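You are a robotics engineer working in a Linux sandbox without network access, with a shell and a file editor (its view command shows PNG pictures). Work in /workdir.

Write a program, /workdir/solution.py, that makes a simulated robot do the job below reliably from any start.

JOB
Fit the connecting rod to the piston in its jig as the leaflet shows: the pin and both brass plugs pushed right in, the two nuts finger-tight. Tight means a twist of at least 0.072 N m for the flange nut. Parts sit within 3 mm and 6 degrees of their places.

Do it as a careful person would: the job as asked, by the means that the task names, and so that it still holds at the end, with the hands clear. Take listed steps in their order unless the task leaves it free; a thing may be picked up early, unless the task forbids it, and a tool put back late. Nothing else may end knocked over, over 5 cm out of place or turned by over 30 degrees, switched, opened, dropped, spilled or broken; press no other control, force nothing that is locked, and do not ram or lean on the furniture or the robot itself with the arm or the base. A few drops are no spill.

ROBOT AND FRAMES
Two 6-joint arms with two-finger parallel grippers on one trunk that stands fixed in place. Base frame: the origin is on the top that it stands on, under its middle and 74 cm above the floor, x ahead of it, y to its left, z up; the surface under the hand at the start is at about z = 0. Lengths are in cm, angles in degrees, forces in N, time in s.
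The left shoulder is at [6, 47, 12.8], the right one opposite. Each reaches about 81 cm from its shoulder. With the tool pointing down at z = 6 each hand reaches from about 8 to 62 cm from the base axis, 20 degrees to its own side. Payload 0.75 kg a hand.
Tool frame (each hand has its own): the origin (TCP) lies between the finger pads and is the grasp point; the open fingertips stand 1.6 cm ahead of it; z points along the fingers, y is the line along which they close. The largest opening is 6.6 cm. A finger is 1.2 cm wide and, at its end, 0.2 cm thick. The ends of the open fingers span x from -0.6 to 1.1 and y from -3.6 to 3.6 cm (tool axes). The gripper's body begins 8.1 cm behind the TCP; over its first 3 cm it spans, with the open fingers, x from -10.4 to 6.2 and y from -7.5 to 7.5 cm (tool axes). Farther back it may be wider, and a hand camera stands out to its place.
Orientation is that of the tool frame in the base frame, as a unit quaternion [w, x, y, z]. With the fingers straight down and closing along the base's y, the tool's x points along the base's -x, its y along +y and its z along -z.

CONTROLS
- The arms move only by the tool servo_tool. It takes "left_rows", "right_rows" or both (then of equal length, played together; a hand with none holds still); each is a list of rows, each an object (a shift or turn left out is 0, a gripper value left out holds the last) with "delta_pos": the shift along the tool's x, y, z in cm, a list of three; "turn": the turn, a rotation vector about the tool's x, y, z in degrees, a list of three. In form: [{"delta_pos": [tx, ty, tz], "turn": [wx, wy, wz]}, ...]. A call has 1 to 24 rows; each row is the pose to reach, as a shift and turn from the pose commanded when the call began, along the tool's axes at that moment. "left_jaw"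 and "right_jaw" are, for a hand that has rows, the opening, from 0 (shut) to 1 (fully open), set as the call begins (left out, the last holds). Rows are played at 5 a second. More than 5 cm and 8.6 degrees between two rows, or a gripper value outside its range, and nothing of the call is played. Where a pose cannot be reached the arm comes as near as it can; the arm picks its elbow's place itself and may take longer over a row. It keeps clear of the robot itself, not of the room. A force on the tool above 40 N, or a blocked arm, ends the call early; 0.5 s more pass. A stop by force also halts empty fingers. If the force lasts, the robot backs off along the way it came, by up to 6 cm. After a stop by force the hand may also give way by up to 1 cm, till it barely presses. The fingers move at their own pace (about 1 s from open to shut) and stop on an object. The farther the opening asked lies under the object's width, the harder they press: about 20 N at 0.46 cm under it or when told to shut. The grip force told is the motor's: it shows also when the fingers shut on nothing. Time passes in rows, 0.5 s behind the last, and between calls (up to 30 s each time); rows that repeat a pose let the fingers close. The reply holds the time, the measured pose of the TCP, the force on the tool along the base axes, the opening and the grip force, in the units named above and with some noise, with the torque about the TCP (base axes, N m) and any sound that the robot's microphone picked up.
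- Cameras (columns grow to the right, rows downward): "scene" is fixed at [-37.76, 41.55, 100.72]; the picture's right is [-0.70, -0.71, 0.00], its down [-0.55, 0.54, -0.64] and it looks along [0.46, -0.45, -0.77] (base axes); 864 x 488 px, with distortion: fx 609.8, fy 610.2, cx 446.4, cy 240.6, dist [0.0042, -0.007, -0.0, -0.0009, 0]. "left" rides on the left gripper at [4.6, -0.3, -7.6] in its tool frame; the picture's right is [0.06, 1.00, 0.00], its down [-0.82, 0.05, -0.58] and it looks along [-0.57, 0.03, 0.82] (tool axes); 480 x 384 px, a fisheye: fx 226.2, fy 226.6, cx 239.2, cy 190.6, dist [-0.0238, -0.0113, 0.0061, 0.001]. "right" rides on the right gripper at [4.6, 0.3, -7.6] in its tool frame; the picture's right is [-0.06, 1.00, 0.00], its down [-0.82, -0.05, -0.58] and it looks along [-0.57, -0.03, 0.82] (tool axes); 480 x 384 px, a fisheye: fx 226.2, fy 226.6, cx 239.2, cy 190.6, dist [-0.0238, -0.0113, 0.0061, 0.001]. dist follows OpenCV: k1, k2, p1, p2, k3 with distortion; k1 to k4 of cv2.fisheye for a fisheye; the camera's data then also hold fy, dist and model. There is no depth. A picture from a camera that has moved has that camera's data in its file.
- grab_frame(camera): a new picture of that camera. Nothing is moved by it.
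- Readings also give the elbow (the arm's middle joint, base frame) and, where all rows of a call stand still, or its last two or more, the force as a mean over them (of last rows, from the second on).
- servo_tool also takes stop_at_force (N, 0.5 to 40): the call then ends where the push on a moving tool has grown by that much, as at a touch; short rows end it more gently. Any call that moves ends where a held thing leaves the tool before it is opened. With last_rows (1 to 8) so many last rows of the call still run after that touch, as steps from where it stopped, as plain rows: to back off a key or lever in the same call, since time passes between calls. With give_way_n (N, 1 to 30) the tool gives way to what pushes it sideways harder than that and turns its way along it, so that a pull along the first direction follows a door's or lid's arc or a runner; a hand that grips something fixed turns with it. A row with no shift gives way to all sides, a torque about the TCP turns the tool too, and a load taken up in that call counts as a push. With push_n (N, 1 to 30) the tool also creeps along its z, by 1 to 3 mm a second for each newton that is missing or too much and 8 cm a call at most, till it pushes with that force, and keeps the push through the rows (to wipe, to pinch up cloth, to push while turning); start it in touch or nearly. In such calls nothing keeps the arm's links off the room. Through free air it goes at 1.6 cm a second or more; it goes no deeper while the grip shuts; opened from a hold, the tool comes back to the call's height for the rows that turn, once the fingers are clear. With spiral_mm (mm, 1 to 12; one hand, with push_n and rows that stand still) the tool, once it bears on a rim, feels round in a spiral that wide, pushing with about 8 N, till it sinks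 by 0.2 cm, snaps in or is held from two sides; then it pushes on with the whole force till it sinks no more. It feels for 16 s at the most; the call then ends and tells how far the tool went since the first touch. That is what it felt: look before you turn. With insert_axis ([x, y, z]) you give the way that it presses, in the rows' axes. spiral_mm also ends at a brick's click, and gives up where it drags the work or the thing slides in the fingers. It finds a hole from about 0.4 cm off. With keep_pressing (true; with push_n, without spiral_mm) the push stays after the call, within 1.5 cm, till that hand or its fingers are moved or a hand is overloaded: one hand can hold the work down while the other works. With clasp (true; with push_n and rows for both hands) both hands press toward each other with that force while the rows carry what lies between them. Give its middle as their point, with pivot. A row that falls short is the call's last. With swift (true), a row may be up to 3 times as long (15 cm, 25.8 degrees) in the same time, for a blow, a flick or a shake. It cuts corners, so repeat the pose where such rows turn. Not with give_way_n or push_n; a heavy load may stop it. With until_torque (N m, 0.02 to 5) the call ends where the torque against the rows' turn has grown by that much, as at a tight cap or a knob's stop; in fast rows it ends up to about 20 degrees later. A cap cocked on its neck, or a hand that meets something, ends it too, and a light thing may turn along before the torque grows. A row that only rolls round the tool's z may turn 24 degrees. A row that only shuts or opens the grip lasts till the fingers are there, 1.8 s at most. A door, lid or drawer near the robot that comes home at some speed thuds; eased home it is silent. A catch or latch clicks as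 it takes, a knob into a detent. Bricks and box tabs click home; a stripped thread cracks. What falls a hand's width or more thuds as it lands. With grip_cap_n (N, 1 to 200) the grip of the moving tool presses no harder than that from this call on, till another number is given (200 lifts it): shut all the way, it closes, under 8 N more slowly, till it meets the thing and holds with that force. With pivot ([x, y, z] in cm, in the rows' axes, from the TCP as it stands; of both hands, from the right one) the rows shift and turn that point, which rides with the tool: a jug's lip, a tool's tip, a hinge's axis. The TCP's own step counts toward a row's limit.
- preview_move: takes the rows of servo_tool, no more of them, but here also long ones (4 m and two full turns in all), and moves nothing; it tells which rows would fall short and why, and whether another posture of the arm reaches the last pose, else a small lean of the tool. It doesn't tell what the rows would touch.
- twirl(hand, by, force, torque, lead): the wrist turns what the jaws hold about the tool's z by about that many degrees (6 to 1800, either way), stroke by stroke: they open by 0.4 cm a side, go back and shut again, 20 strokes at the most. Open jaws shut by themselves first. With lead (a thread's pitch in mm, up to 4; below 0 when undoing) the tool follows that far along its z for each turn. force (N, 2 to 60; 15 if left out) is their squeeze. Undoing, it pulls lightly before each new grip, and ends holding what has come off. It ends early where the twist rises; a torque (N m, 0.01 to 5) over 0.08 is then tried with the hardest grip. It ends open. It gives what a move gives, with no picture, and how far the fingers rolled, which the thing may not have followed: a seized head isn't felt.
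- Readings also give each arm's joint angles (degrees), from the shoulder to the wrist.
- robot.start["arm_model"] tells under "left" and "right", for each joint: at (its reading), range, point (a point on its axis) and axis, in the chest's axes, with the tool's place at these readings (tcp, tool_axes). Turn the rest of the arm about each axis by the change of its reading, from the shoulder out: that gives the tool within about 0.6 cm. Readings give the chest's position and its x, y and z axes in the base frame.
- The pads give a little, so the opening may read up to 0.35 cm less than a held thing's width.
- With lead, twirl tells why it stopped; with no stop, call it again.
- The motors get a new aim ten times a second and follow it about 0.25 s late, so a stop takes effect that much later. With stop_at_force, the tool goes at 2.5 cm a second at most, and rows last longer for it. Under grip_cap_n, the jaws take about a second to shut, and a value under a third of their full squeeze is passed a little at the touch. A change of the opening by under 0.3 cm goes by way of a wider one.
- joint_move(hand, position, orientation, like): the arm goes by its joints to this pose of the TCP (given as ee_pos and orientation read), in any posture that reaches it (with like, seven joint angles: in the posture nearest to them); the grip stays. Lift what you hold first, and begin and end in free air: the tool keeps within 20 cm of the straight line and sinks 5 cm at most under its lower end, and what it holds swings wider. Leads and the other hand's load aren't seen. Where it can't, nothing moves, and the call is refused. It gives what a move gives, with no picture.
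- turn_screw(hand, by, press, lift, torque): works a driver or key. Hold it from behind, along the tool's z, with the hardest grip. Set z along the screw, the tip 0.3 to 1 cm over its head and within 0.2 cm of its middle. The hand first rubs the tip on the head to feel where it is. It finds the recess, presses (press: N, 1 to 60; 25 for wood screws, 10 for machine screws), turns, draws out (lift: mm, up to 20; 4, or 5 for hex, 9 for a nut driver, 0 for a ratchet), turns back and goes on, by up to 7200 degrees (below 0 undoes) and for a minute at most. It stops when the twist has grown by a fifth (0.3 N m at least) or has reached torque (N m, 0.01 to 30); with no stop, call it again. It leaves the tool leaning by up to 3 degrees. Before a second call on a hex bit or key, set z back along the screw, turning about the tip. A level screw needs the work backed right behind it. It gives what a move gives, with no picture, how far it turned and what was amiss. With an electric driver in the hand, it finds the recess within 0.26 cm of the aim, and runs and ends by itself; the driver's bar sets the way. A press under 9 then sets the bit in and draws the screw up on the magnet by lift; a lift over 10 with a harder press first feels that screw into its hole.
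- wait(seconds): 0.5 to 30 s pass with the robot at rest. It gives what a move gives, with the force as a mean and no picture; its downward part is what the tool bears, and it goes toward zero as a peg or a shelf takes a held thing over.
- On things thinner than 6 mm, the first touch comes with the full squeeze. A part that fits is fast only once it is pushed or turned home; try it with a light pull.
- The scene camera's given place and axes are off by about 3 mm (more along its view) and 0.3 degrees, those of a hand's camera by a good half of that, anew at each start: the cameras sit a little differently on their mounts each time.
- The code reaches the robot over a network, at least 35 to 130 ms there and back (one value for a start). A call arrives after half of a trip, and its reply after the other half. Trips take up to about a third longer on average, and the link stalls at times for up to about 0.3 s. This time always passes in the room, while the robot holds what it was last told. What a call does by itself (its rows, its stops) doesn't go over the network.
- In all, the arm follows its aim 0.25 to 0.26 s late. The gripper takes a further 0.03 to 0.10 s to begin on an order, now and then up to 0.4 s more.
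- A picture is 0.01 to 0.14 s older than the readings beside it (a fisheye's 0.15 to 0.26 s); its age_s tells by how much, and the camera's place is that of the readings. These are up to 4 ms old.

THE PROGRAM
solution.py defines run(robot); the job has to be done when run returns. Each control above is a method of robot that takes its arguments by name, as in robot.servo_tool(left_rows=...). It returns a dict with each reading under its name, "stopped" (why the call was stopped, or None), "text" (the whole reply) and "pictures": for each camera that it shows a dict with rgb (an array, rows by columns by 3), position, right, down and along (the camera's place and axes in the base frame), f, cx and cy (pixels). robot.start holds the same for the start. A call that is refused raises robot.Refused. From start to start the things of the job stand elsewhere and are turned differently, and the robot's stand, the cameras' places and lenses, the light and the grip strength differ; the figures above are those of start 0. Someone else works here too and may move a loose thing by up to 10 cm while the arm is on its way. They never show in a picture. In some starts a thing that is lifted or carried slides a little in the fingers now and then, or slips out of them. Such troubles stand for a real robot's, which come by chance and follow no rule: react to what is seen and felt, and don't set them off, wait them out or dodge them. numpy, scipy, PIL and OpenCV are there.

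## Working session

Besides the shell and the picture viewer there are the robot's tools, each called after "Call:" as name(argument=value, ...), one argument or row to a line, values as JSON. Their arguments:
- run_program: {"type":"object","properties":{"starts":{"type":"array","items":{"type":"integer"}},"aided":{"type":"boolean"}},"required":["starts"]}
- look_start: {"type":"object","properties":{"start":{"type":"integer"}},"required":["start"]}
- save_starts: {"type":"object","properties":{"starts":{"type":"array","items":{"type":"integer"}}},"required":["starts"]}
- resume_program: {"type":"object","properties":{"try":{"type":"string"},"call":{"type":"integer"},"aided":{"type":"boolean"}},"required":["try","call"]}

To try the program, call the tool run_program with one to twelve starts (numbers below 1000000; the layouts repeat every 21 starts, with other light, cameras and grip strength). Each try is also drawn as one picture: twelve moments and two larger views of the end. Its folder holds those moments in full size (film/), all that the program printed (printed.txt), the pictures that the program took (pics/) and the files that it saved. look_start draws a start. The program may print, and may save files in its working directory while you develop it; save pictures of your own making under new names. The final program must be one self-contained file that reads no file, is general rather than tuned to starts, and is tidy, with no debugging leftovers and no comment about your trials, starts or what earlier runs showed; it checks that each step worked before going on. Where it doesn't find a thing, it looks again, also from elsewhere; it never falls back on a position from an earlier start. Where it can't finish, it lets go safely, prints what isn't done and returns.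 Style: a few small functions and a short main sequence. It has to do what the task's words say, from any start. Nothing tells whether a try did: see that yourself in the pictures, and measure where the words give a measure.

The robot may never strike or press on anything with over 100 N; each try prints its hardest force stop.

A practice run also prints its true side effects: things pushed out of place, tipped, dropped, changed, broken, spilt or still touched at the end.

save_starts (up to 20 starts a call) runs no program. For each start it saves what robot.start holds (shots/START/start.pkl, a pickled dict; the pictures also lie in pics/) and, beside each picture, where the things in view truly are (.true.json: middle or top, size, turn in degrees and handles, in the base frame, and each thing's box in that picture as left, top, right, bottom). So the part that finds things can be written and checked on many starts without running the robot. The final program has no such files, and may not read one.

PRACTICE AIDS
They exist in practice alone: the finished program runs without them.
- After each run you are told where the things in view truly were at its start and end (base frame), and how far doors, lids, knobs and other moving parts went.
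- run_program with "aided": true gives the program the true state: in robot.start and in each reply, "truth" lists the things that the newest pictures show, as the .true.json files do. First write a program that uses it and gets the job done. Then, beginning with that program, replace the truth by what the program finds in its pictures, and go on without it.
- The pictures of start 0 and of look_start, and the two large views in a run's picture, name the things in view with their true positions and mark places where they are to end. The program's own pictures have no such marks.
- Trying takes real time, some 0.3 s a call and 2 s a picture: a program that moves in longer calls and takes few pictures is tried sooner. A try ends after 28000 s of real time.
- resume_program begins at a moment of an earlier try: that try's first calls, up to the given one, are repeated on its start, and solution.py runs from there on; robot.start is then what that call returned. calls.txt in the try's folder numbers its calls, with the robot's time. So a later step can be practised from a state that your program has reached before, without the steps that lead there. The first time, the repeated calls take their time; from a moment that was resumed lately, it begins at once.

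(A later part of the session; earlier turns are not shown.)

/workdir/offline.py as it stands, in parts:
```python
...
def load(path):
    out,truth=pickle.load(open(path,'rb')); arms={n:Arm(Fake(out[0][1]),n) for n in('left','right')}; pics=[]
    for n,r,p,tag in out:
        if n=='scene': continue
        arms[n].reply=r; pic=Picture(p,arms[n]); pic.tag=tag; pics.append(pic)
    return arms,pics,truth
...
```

View /workdir/start0/pics/000_scene.png

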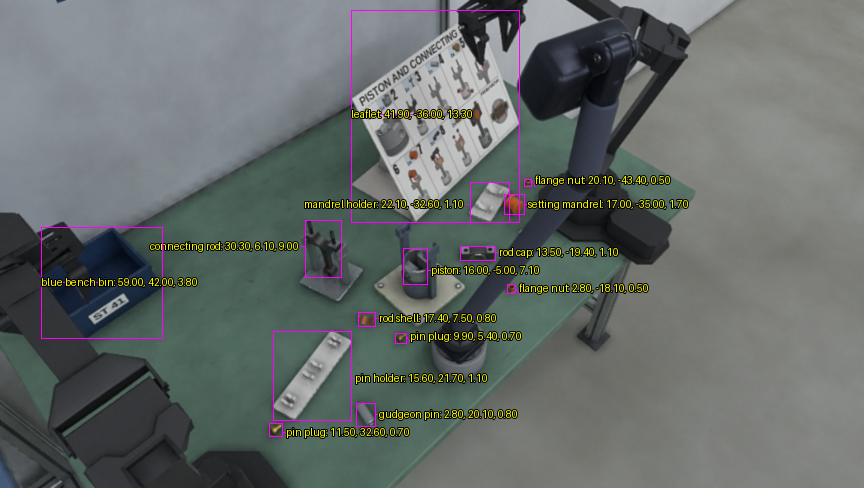

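View /workdir/tmp/layouts.png

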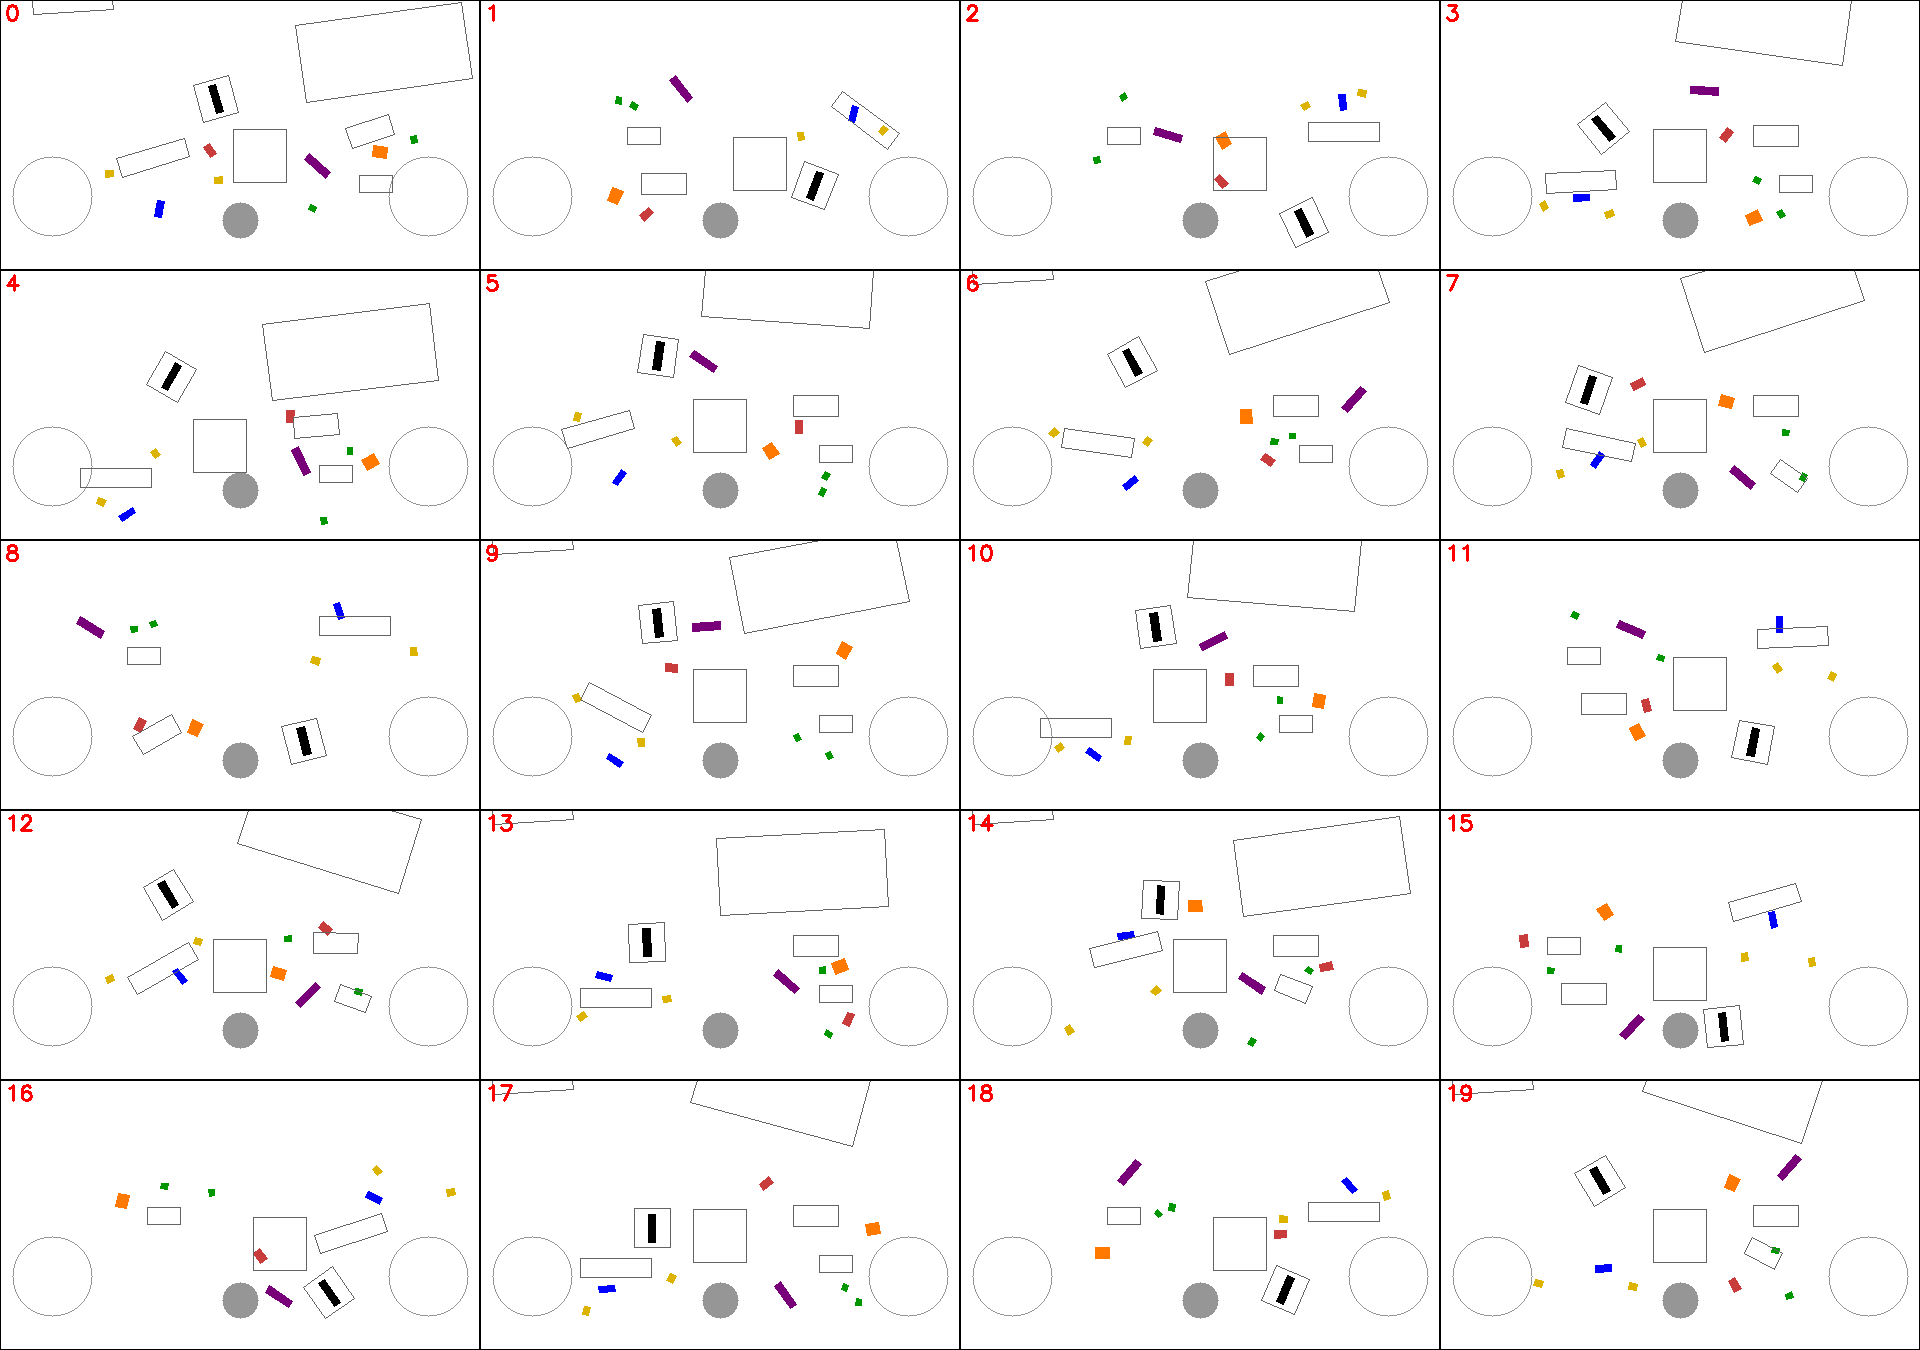

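```bash
cd /workdir && python -c "
import pickle
T=pickle.load(open('truth.pkl','rb'))
for t in T[0]: print({k:v for k,v in t.items() if k not in ('box',)})
"; cat t_spot.py; cat v.py sheet.py; ls runs tmp
```

```text
{'name': 'connecting rod', 'centre': [30.3, 6.0, 9.0], 'size': [1.9, 7.0, 14.5], 'yaw': -74.0, 'tilt': 0, 'foot_top_z': [1.8, 16.3]}
{'name': 'gudgeon pin', 'centre': [2.8, 20.1, 0.8], 'size': [4.0, 1.6, 1.6], 'yaw': -11.0, 'tilt': 0, 'foot_top_z': [0.0, 1.6]}
{'name': 'pin plug', 'centre': [9.9, 5.4, 0.7], 'size': [2.0, 1.6, 1.6], 'yaw': 93.0, 'tilt': 20, 'foot_top_z': [-0.5, 1.8]}
{'name': 'pin plug', 'centre': [11.6, 32.6, 0.7], 'size': [2.0, 1.6, 1.6], 'yaw': 94.0, 'tilt': 160, 'foot_top_z': [-0.5, 1.8]}
{'name': 'rod shell', 'centre': [17.4, 7.5, 0.8], 'size': [1.9, 3.1, 1.5], 'yaw': 124.0, 'tilt': 0, 'foot_top_z': [0.0, 1.5]}
{'name': 'setting mandrel', 'centre': [17.0, -35.0, 1.7], 'size': [2.8, 3.4, 3.4], 'yaw': -5.0, 'tilt': 11, 'foot_top_z': [-0.3, 3.7]}
{'name': 'rod cap', 'centre': [13.5, -19.4, 1.1], 'size': [1.9, 7.0, 2.2], 'yaw': -42.0, 'tilt': 0, 'foot_top_z': [0.0, 2.3]}
{'name': 'flange nut', 'centre': [2.8, -18.1, 0.5], 'size': [1.4, 1.7, 1.0], 'yaw': 156.0, 'tilt': 0, 'foot_top_z': [0.0, 1.1]}
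{'name': 'flange nut', 'centre': [20.1, -43.5, 0.5], 'size': [1.4, 1.7, 1.0], 'yaw': -81.0, 'tilt': 0, 'foot_top_z': [0.0, 1.1]}
{'name': 'leaflet', 'centre': [41.9, -36.0, 13.3], 'size': [42.0, 19.3, 26.5], 'yaw': -82.0, 'tilt': 0, 'foot_top_z': [0.0, 26.5]}
{'name': 'mandrel holder', 'centre': [22.1, -32.6, 1.1], 'size': [11.2, 5.2, 2.2], 'yaw': -72.0, 'tilt': 0, 'foot_top_z': [0.0, 2.2]}
{'name': 'nut holder', 'centre': [9.0, -34.0, 0.9], 'size': [8.4, 4.4, 1.8], 'yaw': -90.0, 'tilt': 0, 'foot_top_z': [0.0, 1.8]}
{'name': 'blue bench bin', 'centre': [59.0, 42.0, 3.8], 'size': [20.0, 14.0, 7.5], 'yaw': -87.0, 'tilt': 0, 'foot_top_z': [0.0, 7.5]}
{'name': 'pin holder', 'centre': [15.6, 21.7, 1.1], 'size': [17.6, 4.8, 2.2], 'yaw': -73.0, 'tilt': 0, 'foot_top_z': [0.0, 2.2]}
{'name': 'piston', 'centre': [16.0, -5.0, 7.1], 'size': [5.8, 5.8, 4.6], 'yaw': -90.0, 'tilt': 0, 'foot_top_z': [4.8, 9.4]}
from offline import *
O=pickle.load(open('tmp/ortho.pkl','rb'))
step=.2
xs,ys=np.meshgrid(np.arange(46,-16,-.2),np.arange(52,-58,-.2),indexing='ij')
K={'gudgeon pin':((4,1.6),(.18,.13,.2),(.06,.05,.35)),'pin plug':((1.6,1.3),(.3,-.38,-.05),(.12,.2,.6)),'flange nut':((1.5,1.5),(.3,-.38,-.05),(.12,.2,.6)),
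'rod shell':((2.6,1.9),(.53,-.16,-.2),(.13,.12,.6)),'setting mandrel':((3.1,2.8),(.78,-.58,-.2),(.13,.18,.6)),'rod cap':((6.6,1.9),(.2,.1,-.3),(.06,.06,.3)),
'rod holder':((9,9.6),(.16,.12,-.1),(.05,.05,.35)),'jig':((13.2,13.2),(.19,.05,.1),(.05,.04,.35))}
def spots(top,size,colour,spread,count=8):
    r=int(norm(size)/2/step+6); u,v=np.mgrid[-r:r+1,-r:r+1]*step; best=0; arg=0
    def mean(img,mask): return cv2.filter2D(img,-1,(mask/mask.sum()).astype(np.float32))
    like=np.exp(-.5*(((top-colour)/spread)**2).sum(2)).astype(np.float32); scores=[]
    for yaw in range(0,180,15):
        c,s=np.cos(np.radians(yaw)),np.sin(np.radians(yaw)); a,b=c*u+s*v,c*v-s*u
        da,db=abs(a)-size[0]/2,abs(b)-size[1]/2
        core=(da<-.1)&(db<-.1); inner=mean(top,core)
        sides=[(abs(k*a-size[0]/2-.5)<.3)&(db<0) for k in(1,-1)]+[(abs(k*b-size[1]/2-.5)<.3)&(da<0) for k in(1,-1)]
        con=np.array([norm((mean(top,m)-inner)/np.float32([.1,.1,.35]),axis=2) for m in sides]); con=con**2/(1+con**2)
        scores.append(mean(like,core)*con[2:].min(0)*con[:2].mean(0)**.5)
    scores=np.array(scores); best=scores.max(0); out=[]
    for _ in range(count):
        i=np.unravel_index(best.argmax(),best.shape); out.append((best[i],xs[i],ys[i],15*scores[:,i[0],i[1]].argmax())); best[np.hypot(xs-xs[i],ys-ys[i])<min(size)*.6+1]=0
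    return out
for name,(size,col,sp) in [(k,K[k]) for k in ("gudgeon pin","rod cap","jig","rod shell")]:
    print(name); t0=time.time()
    for s,top in O.items():
        c=spots(top.astype(np.float32),size,col,sp); tr=[t['centre'] for t in TRUTH[s] if t['name']=={'jig':'piston','rod holder':'connecting rod'}.get(name,name)]
        print('  ',s,' '.join(f"{sc:.2f}"+(f"*({min(np.hypot(x-t[0],y-t[1]) for t in tr):.1f})" if any(np.hypot(x-t[0],y-t[1])<1.7 for t in tr) else '') for sc,x,y,yaw in c))
    print(time.time()-t0)
import glob,sys
from sheet import sheet
run,pat,n=sys.argv[1],sys.argv[2],sys.argv[3]
f=sorted(glob.glob(f'runs/{run}*/pics/*{pat}.png')); f=[x for x in f if 'scene' not in x or pat=='scene']
f=eval('f['+n+']')
if len(sys.argv)>4: sheet(f,'tmp/a.png',4,2,True,[120,40,360,260])
else: sheet(f,'tmp/a.png',4,1,True)
import cv2,glob,numpy as np,sys
def sheet(files,out,cols=3,scale=1.5,flip=True,crop=None):
    ims=[]
    for x in files:
        im=cv2.imread(x) if isinstance(x,str) else x
        if crop: im=im[crop[1]:crop[3],crop[0]:crop[2]]
        if flip: im=im[::-1,::-1]
        im=cv2.resize(np.ascontiguousarray(im),None,fx=scale,fy=scale,interpolation=cv2.INTER_CUBIC)
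        if isinstance(x,str): cv2.putText(im,x.split('/')[-1][:-4],(5,18),0,0.6,(0,255,255),1)
        ims.append(im)
    h=max(i.shape[0] for i in ims); w=max(i.shape[1] for i in ims)
    ims=[cv2.copyMakeBorder(i,0,h-i.shape[0],0,w-i.shape[1],0) for i in ims]
    while len(ims)%cols: ims.append(np.zeros_like(ims[0]))
    cv2.imwrite(out,np.vstack([np.hstack(ims[i:i+cols]) for i in range(0,len(ims),cols)]))
runs:
002_start1
003_start0
004_start0
005_start3
006_start0
008_start0
009_start3
009_start5
009_start9
010_start0
011_start5
012_start5
013_start0
013_start1
013_start11
013_start12
013_start14
013_start15
013_start16
013_start2
013_start4
013_start5
013_start7
013_start8
014_start9
015_start9
016_start9
017_start9
018_start9
019_start9
020_start9
021_start9
022_start9
023_start9
024_start21
024_start22
024_start23
024_start25
024_start33
024_start35

tmp:
a.png
an1.pkl
b.png
cal2.pkl
cap.png
d13.pkl
layouts.png
mandrel.png
nut.png
ortho.pkl
plug.png
rows.pkl
sheet0.png
sheet12.png
sheet16.png
sheet4.png
sheet8.png
shell.png
```

```bash
cd /workdir && ls runs/024_start23 runs/024_start23/pics | head -50; cat runs/024_start23/pics/*0*left.json | head -c 900; echo; cat an4.py | head -40; ls runs/022_start9; grep -n "pin\|push" runs/016_start9/log.txt | tail -12 | cut -c1-220
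```

```text
runs/024_start23:
calls.txt
film
film.png
log.txt
pics
printed.txt
solution.py

runs/024_start23/pics:
000_left.json
000_left.png
000_right.json
000_right.png
000_scene.json
000_scene.png
002_left.json
002_left.png
004_left.json
004_left.png
007_left.json
007_left.png
009_left.json
009_left.png
013_right.json
013_right.png
015_right.json
015_right.png
017_right.json
017_right.png
020_right.json
020_right.png
024_left.json
024_left.png
027_left.json
027_left.png
029_left.json
029_left.png
032_left.json
032_left.png
036_right.json
036_right.png
038_right.json
038_right.png
041_right.json
041_right.png
043_right.json
043_right.png
{"position": [25.51, 46.85, 39.21], "right": [-0.0605, 0.9982, 0.0001], "down": [0.8256, 0.0501, 0.562], "along": [0.5611, 0.0341, -0.8271], "f": 226.2, "cx": 239.2, "cy": 190.6, "fy": 226.6, "dist": [-0.0238, -0.0113, 0.0061, 0.001], "model": "fisheye", "age_s": 0.198}{"position": [19.43, 39.73, 38.95], "right": [-0.0631, 0.998, 0.0016], "down": [0.8126, 0.0505, 0.5807], "along": [0.5794, 0.0379, -0.8141], "f": 226.2, "cx": 239.2, "cy": 190.6, "fy": 226.6, "dist": [-0.0238, -0.0113, 0.0061, 0.001], "model": "fisheye", "age_s": 0.207}{"position": [22.37, 21.73, 38.57], "right": [-0.063, 0.998, 0.0106], "down": [0.8147, 0.0453, 0.5781], "along": [0.5765, 0.045, -0.8159], "f": 226.2, "cx": 239.2, "cy": 190.6, "fy": 226.6, "dist": [-0.0238, -0.0113, 0.0061, 0.001], "model": "fisheye", "age_s": 0.193}{"position": [12.36, 14.61, 38.37], "right": [-0.0595, 0.9981, 0.0144], "down": [0.8117, 0.0
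import pickle,numpy as np
from asm import *
from scipy.optimize import minimize
np.set_printoptions(precision=1,suppress=True,linewidth=200)
rows=pickle.load(open('tmp/rows.pkl','rb'))
def grid(x0,x1,y0,y1,z0,z1,step=2):
    ax=[np.linspace(a,b,int((b-a)/step)+2) for a,b in((x0,x1),(y0,y1),(z0,z1))]
    return np.stack(np.meshgrid(*ax),-1).reshape(-1,3)
def seg(X,a,b):
    t=np.clip(((X-a)*(b-a)).sum(-1,keepdims=True)/((b-a)**2).sum(-1,keepdims=True),0,1); return norm(X-a-t*(b-a),axis=-1)
Ts=np.array([r[0] for r in rows]); Q=np.array([r[1] for r in rows]); bad=np.array([r[2] for r in rows])
P={'rail':grid(-3.5,2.5,-7.5,7.5,-10.2,-7.3,3),'cam':grid(2.5,6.2,-2,2,-11.5,-7.5,3),'dummy':grid(-12.5,-7,-3.3,3.3,-14,-9.7,3),'body':grid(-3,3,-3,3,-20,-10,4),'fing':grid(-2.5,2.5,-4,4,-7,-4,4),'tip':grid(-.2,.8,-1,1,1.5,1.6)}
X={k:np.einsum('nij,pj->npi',Ts[:,:3,:3],v)+Ts[:,None,:3,3] for k,v in P.items()}
own=Ts[:,1,3]<-22
def loss(c,b): return np.log1p(np.exp(np.where(b,c,-c)/.3)).sum()
def cl_own(x):
    d=np.array([seg(v[own],np.array([6,-47,0.]),np.array([6,-47,x[0]])).min(1)-x[1+i] for i,v in enumerate(X.values())]); return d
def cl_pole(x):
    d=np.array([np.minimum(seg(v[~own],np.array([x[7],0,0.]),np.array([x[0],0,40])),seg(v[~own],np.array([0,0,0.]),np.array([0,0,x[8]]))-x[9]).min(1)-x[1+i] for i,v in enumerate(X.values())]); return d
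for f,x0,m in((cl_own,[11,8,8,8,7,7,7],own),(cl_pole,[0,2,2,2,2,2,2,0,4,2],~own)):
    r=minimize(lambda x:loss(f(x).min(0),bad[m])+.02*((x-x0)**2).sum(),x0,method='Powell',options=dict(maxfev=1500)); c=f(r.x).min(0)
    print(r.x,r.fun,'bad',np.sort(c[bad[m]])[-12:],'good',np.sort(c[~bad[m]])[:12],bad[m].sum(),m.sum())
print('---')
S=at(6,-47,12.79)
W=np.array([inv(S@Rz(q[0])) for q in Q[own]]); U=np.array([inv(S@Rz(q[0])@Ry(q[1])) for q in Q[own]])
H=np.vstack([P[k] for k in('rail','cam','dummy','fing','tip')]+[grid(-2,2,-2,2,-17,-10,4)])
def tr(M): M=M@Ts[own]; return np.einsum('nij,pj->npi',M[:,:3,:3],H)+M[:,None,:3,3]
XW,XU,XB=tr(W),tr(U),tr(np.array([inv(S)]*own.sum()))
def sdbox(X,c,h):
    d=abs(X-c)-h; return norm(np.maximum(d,0),axis=-1)+np.minimum(d.max(-1),0)
def cl(x,which=False):
    a=sdbox(XB,[x[0],0,-10],np.array([x[1],x[2],x[3]])).min(1)-2
    b=sdbox(XW,[x[4],0,-3],np.array([x[5],x[6],x[7]])).min(1)-2
    c=sdbox(XU,[0,0,15],np.array([x[8],x[9],15])).min(1)-2
    return np.array([a,b,c]).argmin(0) if which else np.min([a,b,c],0)
x0=np.array([0,7,7,4,0,5,6,5,1.5,2.])
r=minimize(lambda x:loss(cl(x),bad[own])+.02*((x-x0)**2).sum(),x0,method='Powell',options=dict(maxfev=1500)); c=cl(r.x); b=bad[own]
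print(r.x,r.fun,'bad',np.sort(c[b])[-12:],'good',np.sort(c[~b])[:12],np.bincount(cl(r.x,1)[b]))
calls.txt
film
film.png
log.txt
pics
printed.txt
solution.py
stop.pkl
1:[63 95s] pin [-0.06 26.3   0.8   0.   -0.   56.97] 0.46
8:[72 108s] TRUTH gudgeon pin [([-0.3, 26.5, 16.1], 57.0, 1)]
15:[84 128s] TRUTH gudgeon pin [([16.0, 5.3, 7.2], -90.0, 0)]
17:[84 128s] SAVED pinover
26:[93 140s] TRUTH gudgeon pin [([16.0, 2.2, 7.2], -90.0, 0)]
27:[97 143s] TRUTH gudgeon pin [([16.0, 2.2, 7.2], -90.0, 1)]
30:[98 143s] SAVED pinin
```

```bash
cd /workdir && cat runs/022_start9/solution.py 2>/dev/null | head -60; sed -n 1,60p runs/022_start9/log.txt | cut -c1-200
```

```text
import sys; sys.path.insert(0,'/workdir')
from dev import *
def roll(a,by,step=22,gap=None,hold=1,**kw):
    n=int(abs(by)/step)+1
    if gap is not None: kw[a.name+'_jaw']=gap/6.6
    a.reply=a.robot.servo_tool(**{a.name+'_rows':[{'turn':[0,0,by*min(i+1,n)/n]} for i in range(n+hold)]},**kw)
    a.sent=a.reading if a.reply['stopped'] else a.sent@Rz(by)
def run(robot):
    robot=Log(robot); note=robot.note
    arms,kw=restore(robot,'021_start9/stop'); cal=kw['cal']; L,R=arms; J=cal.jig; goal,G=kw['goal'],kw['G']; pics=[]
    def tip(): return apply(R.tool,[0,0,1.6])
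    def st(tag): note(tag,state(R),tip()-[*goal[:2,3],0],'q6',R.joints[5],'lag',six(inv(R.reading)@R.sent)[5])
    t0=time.time(); st('start')
    R.grip(2.4); roll(R,-180); st('back')
    for k in range(5):
        for _ in range(3):
            miss=np.r_[goal[:2,3],19.95]-tip()
            if abs(miss[2])<.1: break
            R.move(at(*(miss*[.5,.5,1]))@R.aim,.5,2); st('height')
        R.grip(0); st('grip')
        q=R.joints[5]; roll(R,120-q,until_torque=.1); d=R.joints[5]-q; st(f'fwd {d:.0f}'); robot.show('flange nut','rod cap')
        if R.reply['stopped']: break
        R.grip(2.4); roll(R,-240); st('back')
    save(robot,'stop',arms,cal=cal,goal=goal,G=G); note(time.time()-t0)
    R.grip(2.4); st('open'); roll(R,-60); st('back'); pics.append(R.look()); R.grip(0); st('grip'); robot.show('flange nut','rod cap')
    for k in range(10):
        roll(R,3,2,hold=3); st('slow'); robot.show('flange nut','rod cap')
    R.grip(2.4); robot.show('flange nut','rod cap'); pics.append(R.look())
[333 0s] start right p[18.56 -0.12 22.5 ] aim[0. 0. 0.] gap 0.0 grip 20.5 F[0.2, 0.9, 0.6] T[-0.04, 0.0, 0.01] [ 0.01 -0.1  20.9 ] q6 90.2 lag 0.0
[335 496s] back right p[18.59 -0.11 22.56] aim[-0.02 -0.01 -0.06] gap 2.42 grip 0.1 F[-0.1, -0.5, 0.6] T[0.02, -0.02, -0.02] [ 0.04 -0.09 20.96] q6 -90.85 lag 1.05
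[336 498s] height right p[18.6  -0.01 21.26] aim[-0.05 -0.06  0.23] gap 2.42 grip 0.0 F[0.59, 3.58, 1.4] T[-0.04, 0.02, -0.03] [ 0.04 -0.   19.66] q6 -91.19 lag 1.4
[337 499s] height right p[18.59 -0.13 21.27] aim[-0.06  0.06  0.52] gap 2.42 grip 0.1 F[-0.17, -0.26, -0.73] T[0.03, 0.01, -0.01] [ 0.03 -0.13 19.67] q6 -91.2 lag 1.4
[338 500s] height right p[18.58 -0.18 21.79] aim[-0.07  0.17  0.28] gap 2.42 grip 0.1 F[-0.95, -2.87, -1.91] T[0.04, 0.0, -0.04] [ 0.03 -0.17 20.19] q6 -91.22 lag 1.4
[339 502s] grip right p[18.58 -0.1  21.95] aim[-0.07  0.1   0.12] gap 1.36 grip 25.9 F[-0.82, -3.25, -0.6] T[0.11, 0.01, 0.0] [ 0.03 -0.09 20.35] q6 -91.2 lag 1.39
[340 504s] fwd 211 right p[18.49 -0.06 21.88] aim[0.02 0.05 0.19] gap 1.35 grip 26.1 F[-0.4, -1.7, 0.9] T[0.07, -0.05, 0.03] [-0.06 -0.05 20.28] q6 119.56 lag 1.96
[341 504s] TRUTH flange nut [([18.5, -0.1, 20.2], -119.0, 1), ([1.1, -27.4, 0.5], 114.0, 0)]
[341 504s] TRUTH rod cap [([16.0, 0.0, 18.4], -90.0, 1)]
[343 509s] back right p[18.56  0.02 21.85] aim[-0.05 -0.03  0.22] gap 2.39 grip 0.1 F[1.0, 4.4, 0.8] T[0.0, 0.03, -0.05] [ 0.01  0.03 20.25] q6 -119.72 lag 1.19
[344 510s] height right p[18.56  0.05 21.68] aim[-0.06 -0.07  0.09] gap 2.39 grip 0.0 F[0.63, 3.55, 1.62] T[-0.03, 0.03, -0.02] [ 0.01  0.07 20.08] q6 -119.7 lag 1.19
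[345 512s] height right p[18.57  0.06 21.61] aim[-0.07 -0.12  0.03] gap 2.39 grip 0.0 F[0.95, 3.48, 1.32] T[-0.04, -0.01, -0.05] [ 0.02  0.08 20.01] q6 -119.83 lag 1.32
[346 513s] grip right p[18.59  0.06 21.56] aim[-0.09 -0.12  0.08] gap 1.35 grip 25.8 F[0.76, 3.35, 2.99] T[-0.04, -0.03, 0.01] [ 0.04  0.08 19.96] q6 -119.97 lag 1.44
[347 516s] fwd 240 right p[18.51  0.05 21.46] aim[-0.01 -0.11  0.18] gap 1.36 grip 26.5 F[-0.1, 4.4, 1.6] T[-0.01, 0.02, 0.04] [-0.05  0.07 19.86] q6 119.66 lag 1.82
[348 516s] TRUTH flange nut [([18.6, 0.0, 20.1], -2.0, 0), ([1.1, -27.4, 0.5], 114.0, 0)]
[348 516s] TRUTH rod cap [([16.0, 0.0, 18.3], -90.0, 0)]
[350 521s] back right p[18.46 -0.06 21.33] aim[0.04 0.01 0.31] gap 2.44 grip 0.0 F[0.7, 1.7, -0.1] T[-0.02, 0.04, -0.02] [-0.1  -0.06 19.73] q6 -119.76 lag 1.29
[351 522s] height right p[18.46 -0.09 21.52] aim[0.09 0.06 0.35] gap 2.44 grip 0.1 F[-0.68, -2.34, -1.77] T[0.04, 0.0, -0.02] [-0.09 -0.08 19.92] q6 -120.0 lag 1.52
[352 524s] grip right p[18.46 -0.11 21.72] aim[0.09 0.08 0.15] gap 1.23 grip 25.9 F[-1.18, -3.66, -0.73] T[0.08, 0.03, 0.01] [-0.1  -0.1  20.12] q6 -120.04 lag 1.52
[353 527s] fwd 240 right p[18.62 -0.08 21.6 ] aim[-0.07  0.05  0.27] gap 1.23 grip 25.8 F[1.9, 1.7, -0.3] T[-0.12, 0.05, 0.04] [ 0.07 -0.07 20.  ] q6 119.55 lag 1.85
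[354 527s] TRUTH flange nut [([18.5, 0.0, 20.0], 104.0, 0), ([1.1, -27.4, 0.5], 114.0, 0)]
[354 527s] TRUTH rod cap [([16.0, 0.1, 18.3], -90.0, 0)]
[356 532s] back right p[18.6  -0.05 21.75] aim[-0.05  0.02  0.12] gap 2.43 grip 0.1 F[-0.7, 0.6, 0.1] T[-0.02, 0.01, -0.03] [ 0.05 -0.04 20.15] q6 -119.79 lag 1.2
[357 533s] height right p[18.61  0.   21.51] aim[-0.09 -0.01  0.16] gap 2.43 grip 0.1 F[1.04, 3.61, 1.38] T[-0.06, 0.0, -0.03] [ 0.06  0.02 19.91] q6 -119.78 lag 1.2
[358 534s] grip right p[18.61  0.01 21.51] aim[-0.09 -0.02  0.16] gap 1.21 grip 25.5 F[1.18, 3.87, 2.08] T[-0.08, -0.01, -0.03] [ 0.06  0.03 19.91] q6 -119.92 lag 1.32
[359 537s] !! servo_tool stopped in row 12 (right hand): the torque grew by the amount asked; the commanded pose is now the measured one ['stopped in row 12 (right hand): the torque grew by the amount
[359 537s] fwd 214 right p[18.22  0.1  21.47] aim[0. 0. 0.] gap 1.22 grip 26.0 F[0.0, 2.9, -0.7] T[-0.01, 0.01, -0.07] [-0.34  0.12 19.87] q6 93.6 lag 0.0
[360 537s] TRUTH flange nut [([18.6, 0.0, 19.9], -109.0, 0), ([1.1, -27.4, 0.5], 114.0, 0)]
[360 537s] TRUTH rod cap [([16.0, 0.0, 18.3], -90.0, 0)]
[360 537s] SAVED stop
[360 537s] 92.98
[361 539s] open right p[18.3   0.   21.44] aim[-0.08  0.1   0.03] gap 2.42 grip 0.1 F[0.05, 1.33, 0.72] T[-0.06, 0.02, -0.02] [-0.27  0.01 19.84] q6 93.23 lag 0.23
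[362 540s] back right p[18.33 -0.11 21.43] aim[-0.11  0.21  0.04] gap 2.42 grip 0.0 F[-1.5, -4.8, -2.2] T[0.04, -0.03, -0.03] [-0.23 -0.1  19.83] q6 33.28 lag 0.15
[364 542s] grip right p[18.35 -0.12 21.45] aim[-0.13  0.22  0.02] gap 1.2 grip 26.3 F[-1.53, -4.13, -0.6] T[0.05, -0.03, -0.01] [-0.21 -0.11 19.85] q6 33.26 lag 0.15
[365 542s] TRUTH flange nut [([18.6, 0.0, 19.9], -109.0, 0), ([1.1, -27.4, 0.5], 114.0, 0)]
[365 542s] TRUTH rod cap [([16.0, 0.1, 18.3], -90.0, 0)]
[366 544s] slow right p[18.36 -0.1  21.45] aim[-0.14  0.2   0.02] gap 1.21 grip 25.6 F[-0.73, -0.44, 2.68] T[-0.16, 0.09, 0.13] [-0.2  -0.09 19.85] q6 35.38 lag 1.04
[367 544s] TRUTH flange nut [([18.6, 0.0, 19.9], -109.0, 0), ([1.1, -27.4, 0.5], 114.0, 0)]
[367 544s] TRUTH rod cap [([16.0, 0.1, 18.3], -90.0, 0)]
[368 546s] slow right p[18.34 -0.15 21.45] aim[-0.12  0.25  0.02] gap 1.2 grip 25.7 F[-0.77, -2.33, 1.51] T[-0.16, 0.08, 0.14] [-0.22 -0.15 19.85] q6 38.43 lag 1.0
[369 546s] TRUTH flange nut [([18.6, 0.0, 19.9], -110.0, 0), ([1.1, -27.4, 0.5], 114.0, 0)]
[369 546s] TRUTH rod cap [([16.0, 0.0, 18.3], -91.0, 0)]
[370 548s] slow right p[18.33 -0.12 21.45] aim[-0.11  0.22  0.02] gap 1.22 grip 26.5 F[-0.49, -0.85, 2.65] T[-0.14, 0.04, 0.13] [-0.23 -0.12 19.85] q6 41.57 lag 0.89
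[371 548s] TRUTH flange nut [([18.6, 0.0, 19.9], -110.0, 1), ([1.1, -27.4, 0.5], 114.0, 0)]
[371 548s] TRUTH rod cap [([16.0, 0.1, 18.3], -91.0, 1)]
[372 549s] slow right p[18.31 -0.15 21.46] aim[-0.09  0.25  0.01] gap 1.23 grip 25.9 F[-1.55, -5.2, 0.18] T[0.03, -0.02, 0.11] [-0.25 -0.15 19.86] q6 44.29 lag 1.16
[373 549s] TRUTH flange nut [([18.6, 0.0, 19.9], -111.0, 0), ([1.1, -27.4, 0.5], 114.0, 0)]
[373 549s] TRUTH rod cap [([16.0, 0.1, 18.3], -91.0, 0)]
[374 551s] slow right p[18.28 -0.12 21.46] aim[-0.06  0.22  0.01] gap 1.26 grip 26.1 F[-1.44, -4.52, -0.01] T[0.04, 0.0, 0.13] [-0.28 -0.12 19.86] q6 47.68 lag 0.83
[375 551s] TRUTH flange nut [([18.6, 0.0, 19.9], -111.0, 1), ([1.1, -27.4, 0.5], 114.0, 0)]
[375 551s] TRUTH rod cap [([16.0, 0.1, 18.3], -91.0, 1)]
[376 553s] slow right p[18.26 -0.13 21.44] aim[-0.04  0.23  0.03] gap 1.26 grip 26.3 F[-0.95, -1.85, 0.12] T[-0.1, 0.01, 0.15] [-0.3  -0.13 19.84] q6 50.62 lag 0.9
[377 553s] TRUTH flange nut [([18.6, 0.0, 19.9], -111.0, 1), ([1.1, -27.4, 0.5], 114.0, 0)]
[377 553s] TRUTH rod cap [([16.0, 0.1, 18.3], -91.0, 1)]
[378 555s] slow right p[18.18 -0.08 21.47] aim[0.04 0.18 0.  ] gap 1.24 grip 26.0 F[-0.64, 0.31, 3.4] T[-0.12, 0.06, 0.02] [-0.38 -0.08 19.87] q6 53.58 lag 1.07
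[379 555s] TRUTH flange nut [([18.6, 0.1, 19.9], -111.0, 1), ([1.1, -27.4, 0.5], 114.0, 0)]
[379 555s] TRUTH rod cap [([16.1, 0.1, 18.3], -90.0, 1)]
[380 557s] slow right p[18.15 -0.1  21.47] aim[0.07 0.2  0.  ] gap 1.23 grip 25.4 F[-0.43, -0.28, 4.15] T[-0.22, 0.05, 0.16] [-0.41 -0.1  19.87] q6 56.59 lag 1.06
[381 557s] TRUTH flange nut [([18.6, 0.0, 19.9], -111.0, 1), ([1.1, -27.4, 0.5], 114.0, 0)]
[381 557s] TRUTH rod cap [([16.0, 0.1, 18.3], -90.0, 1)]
```

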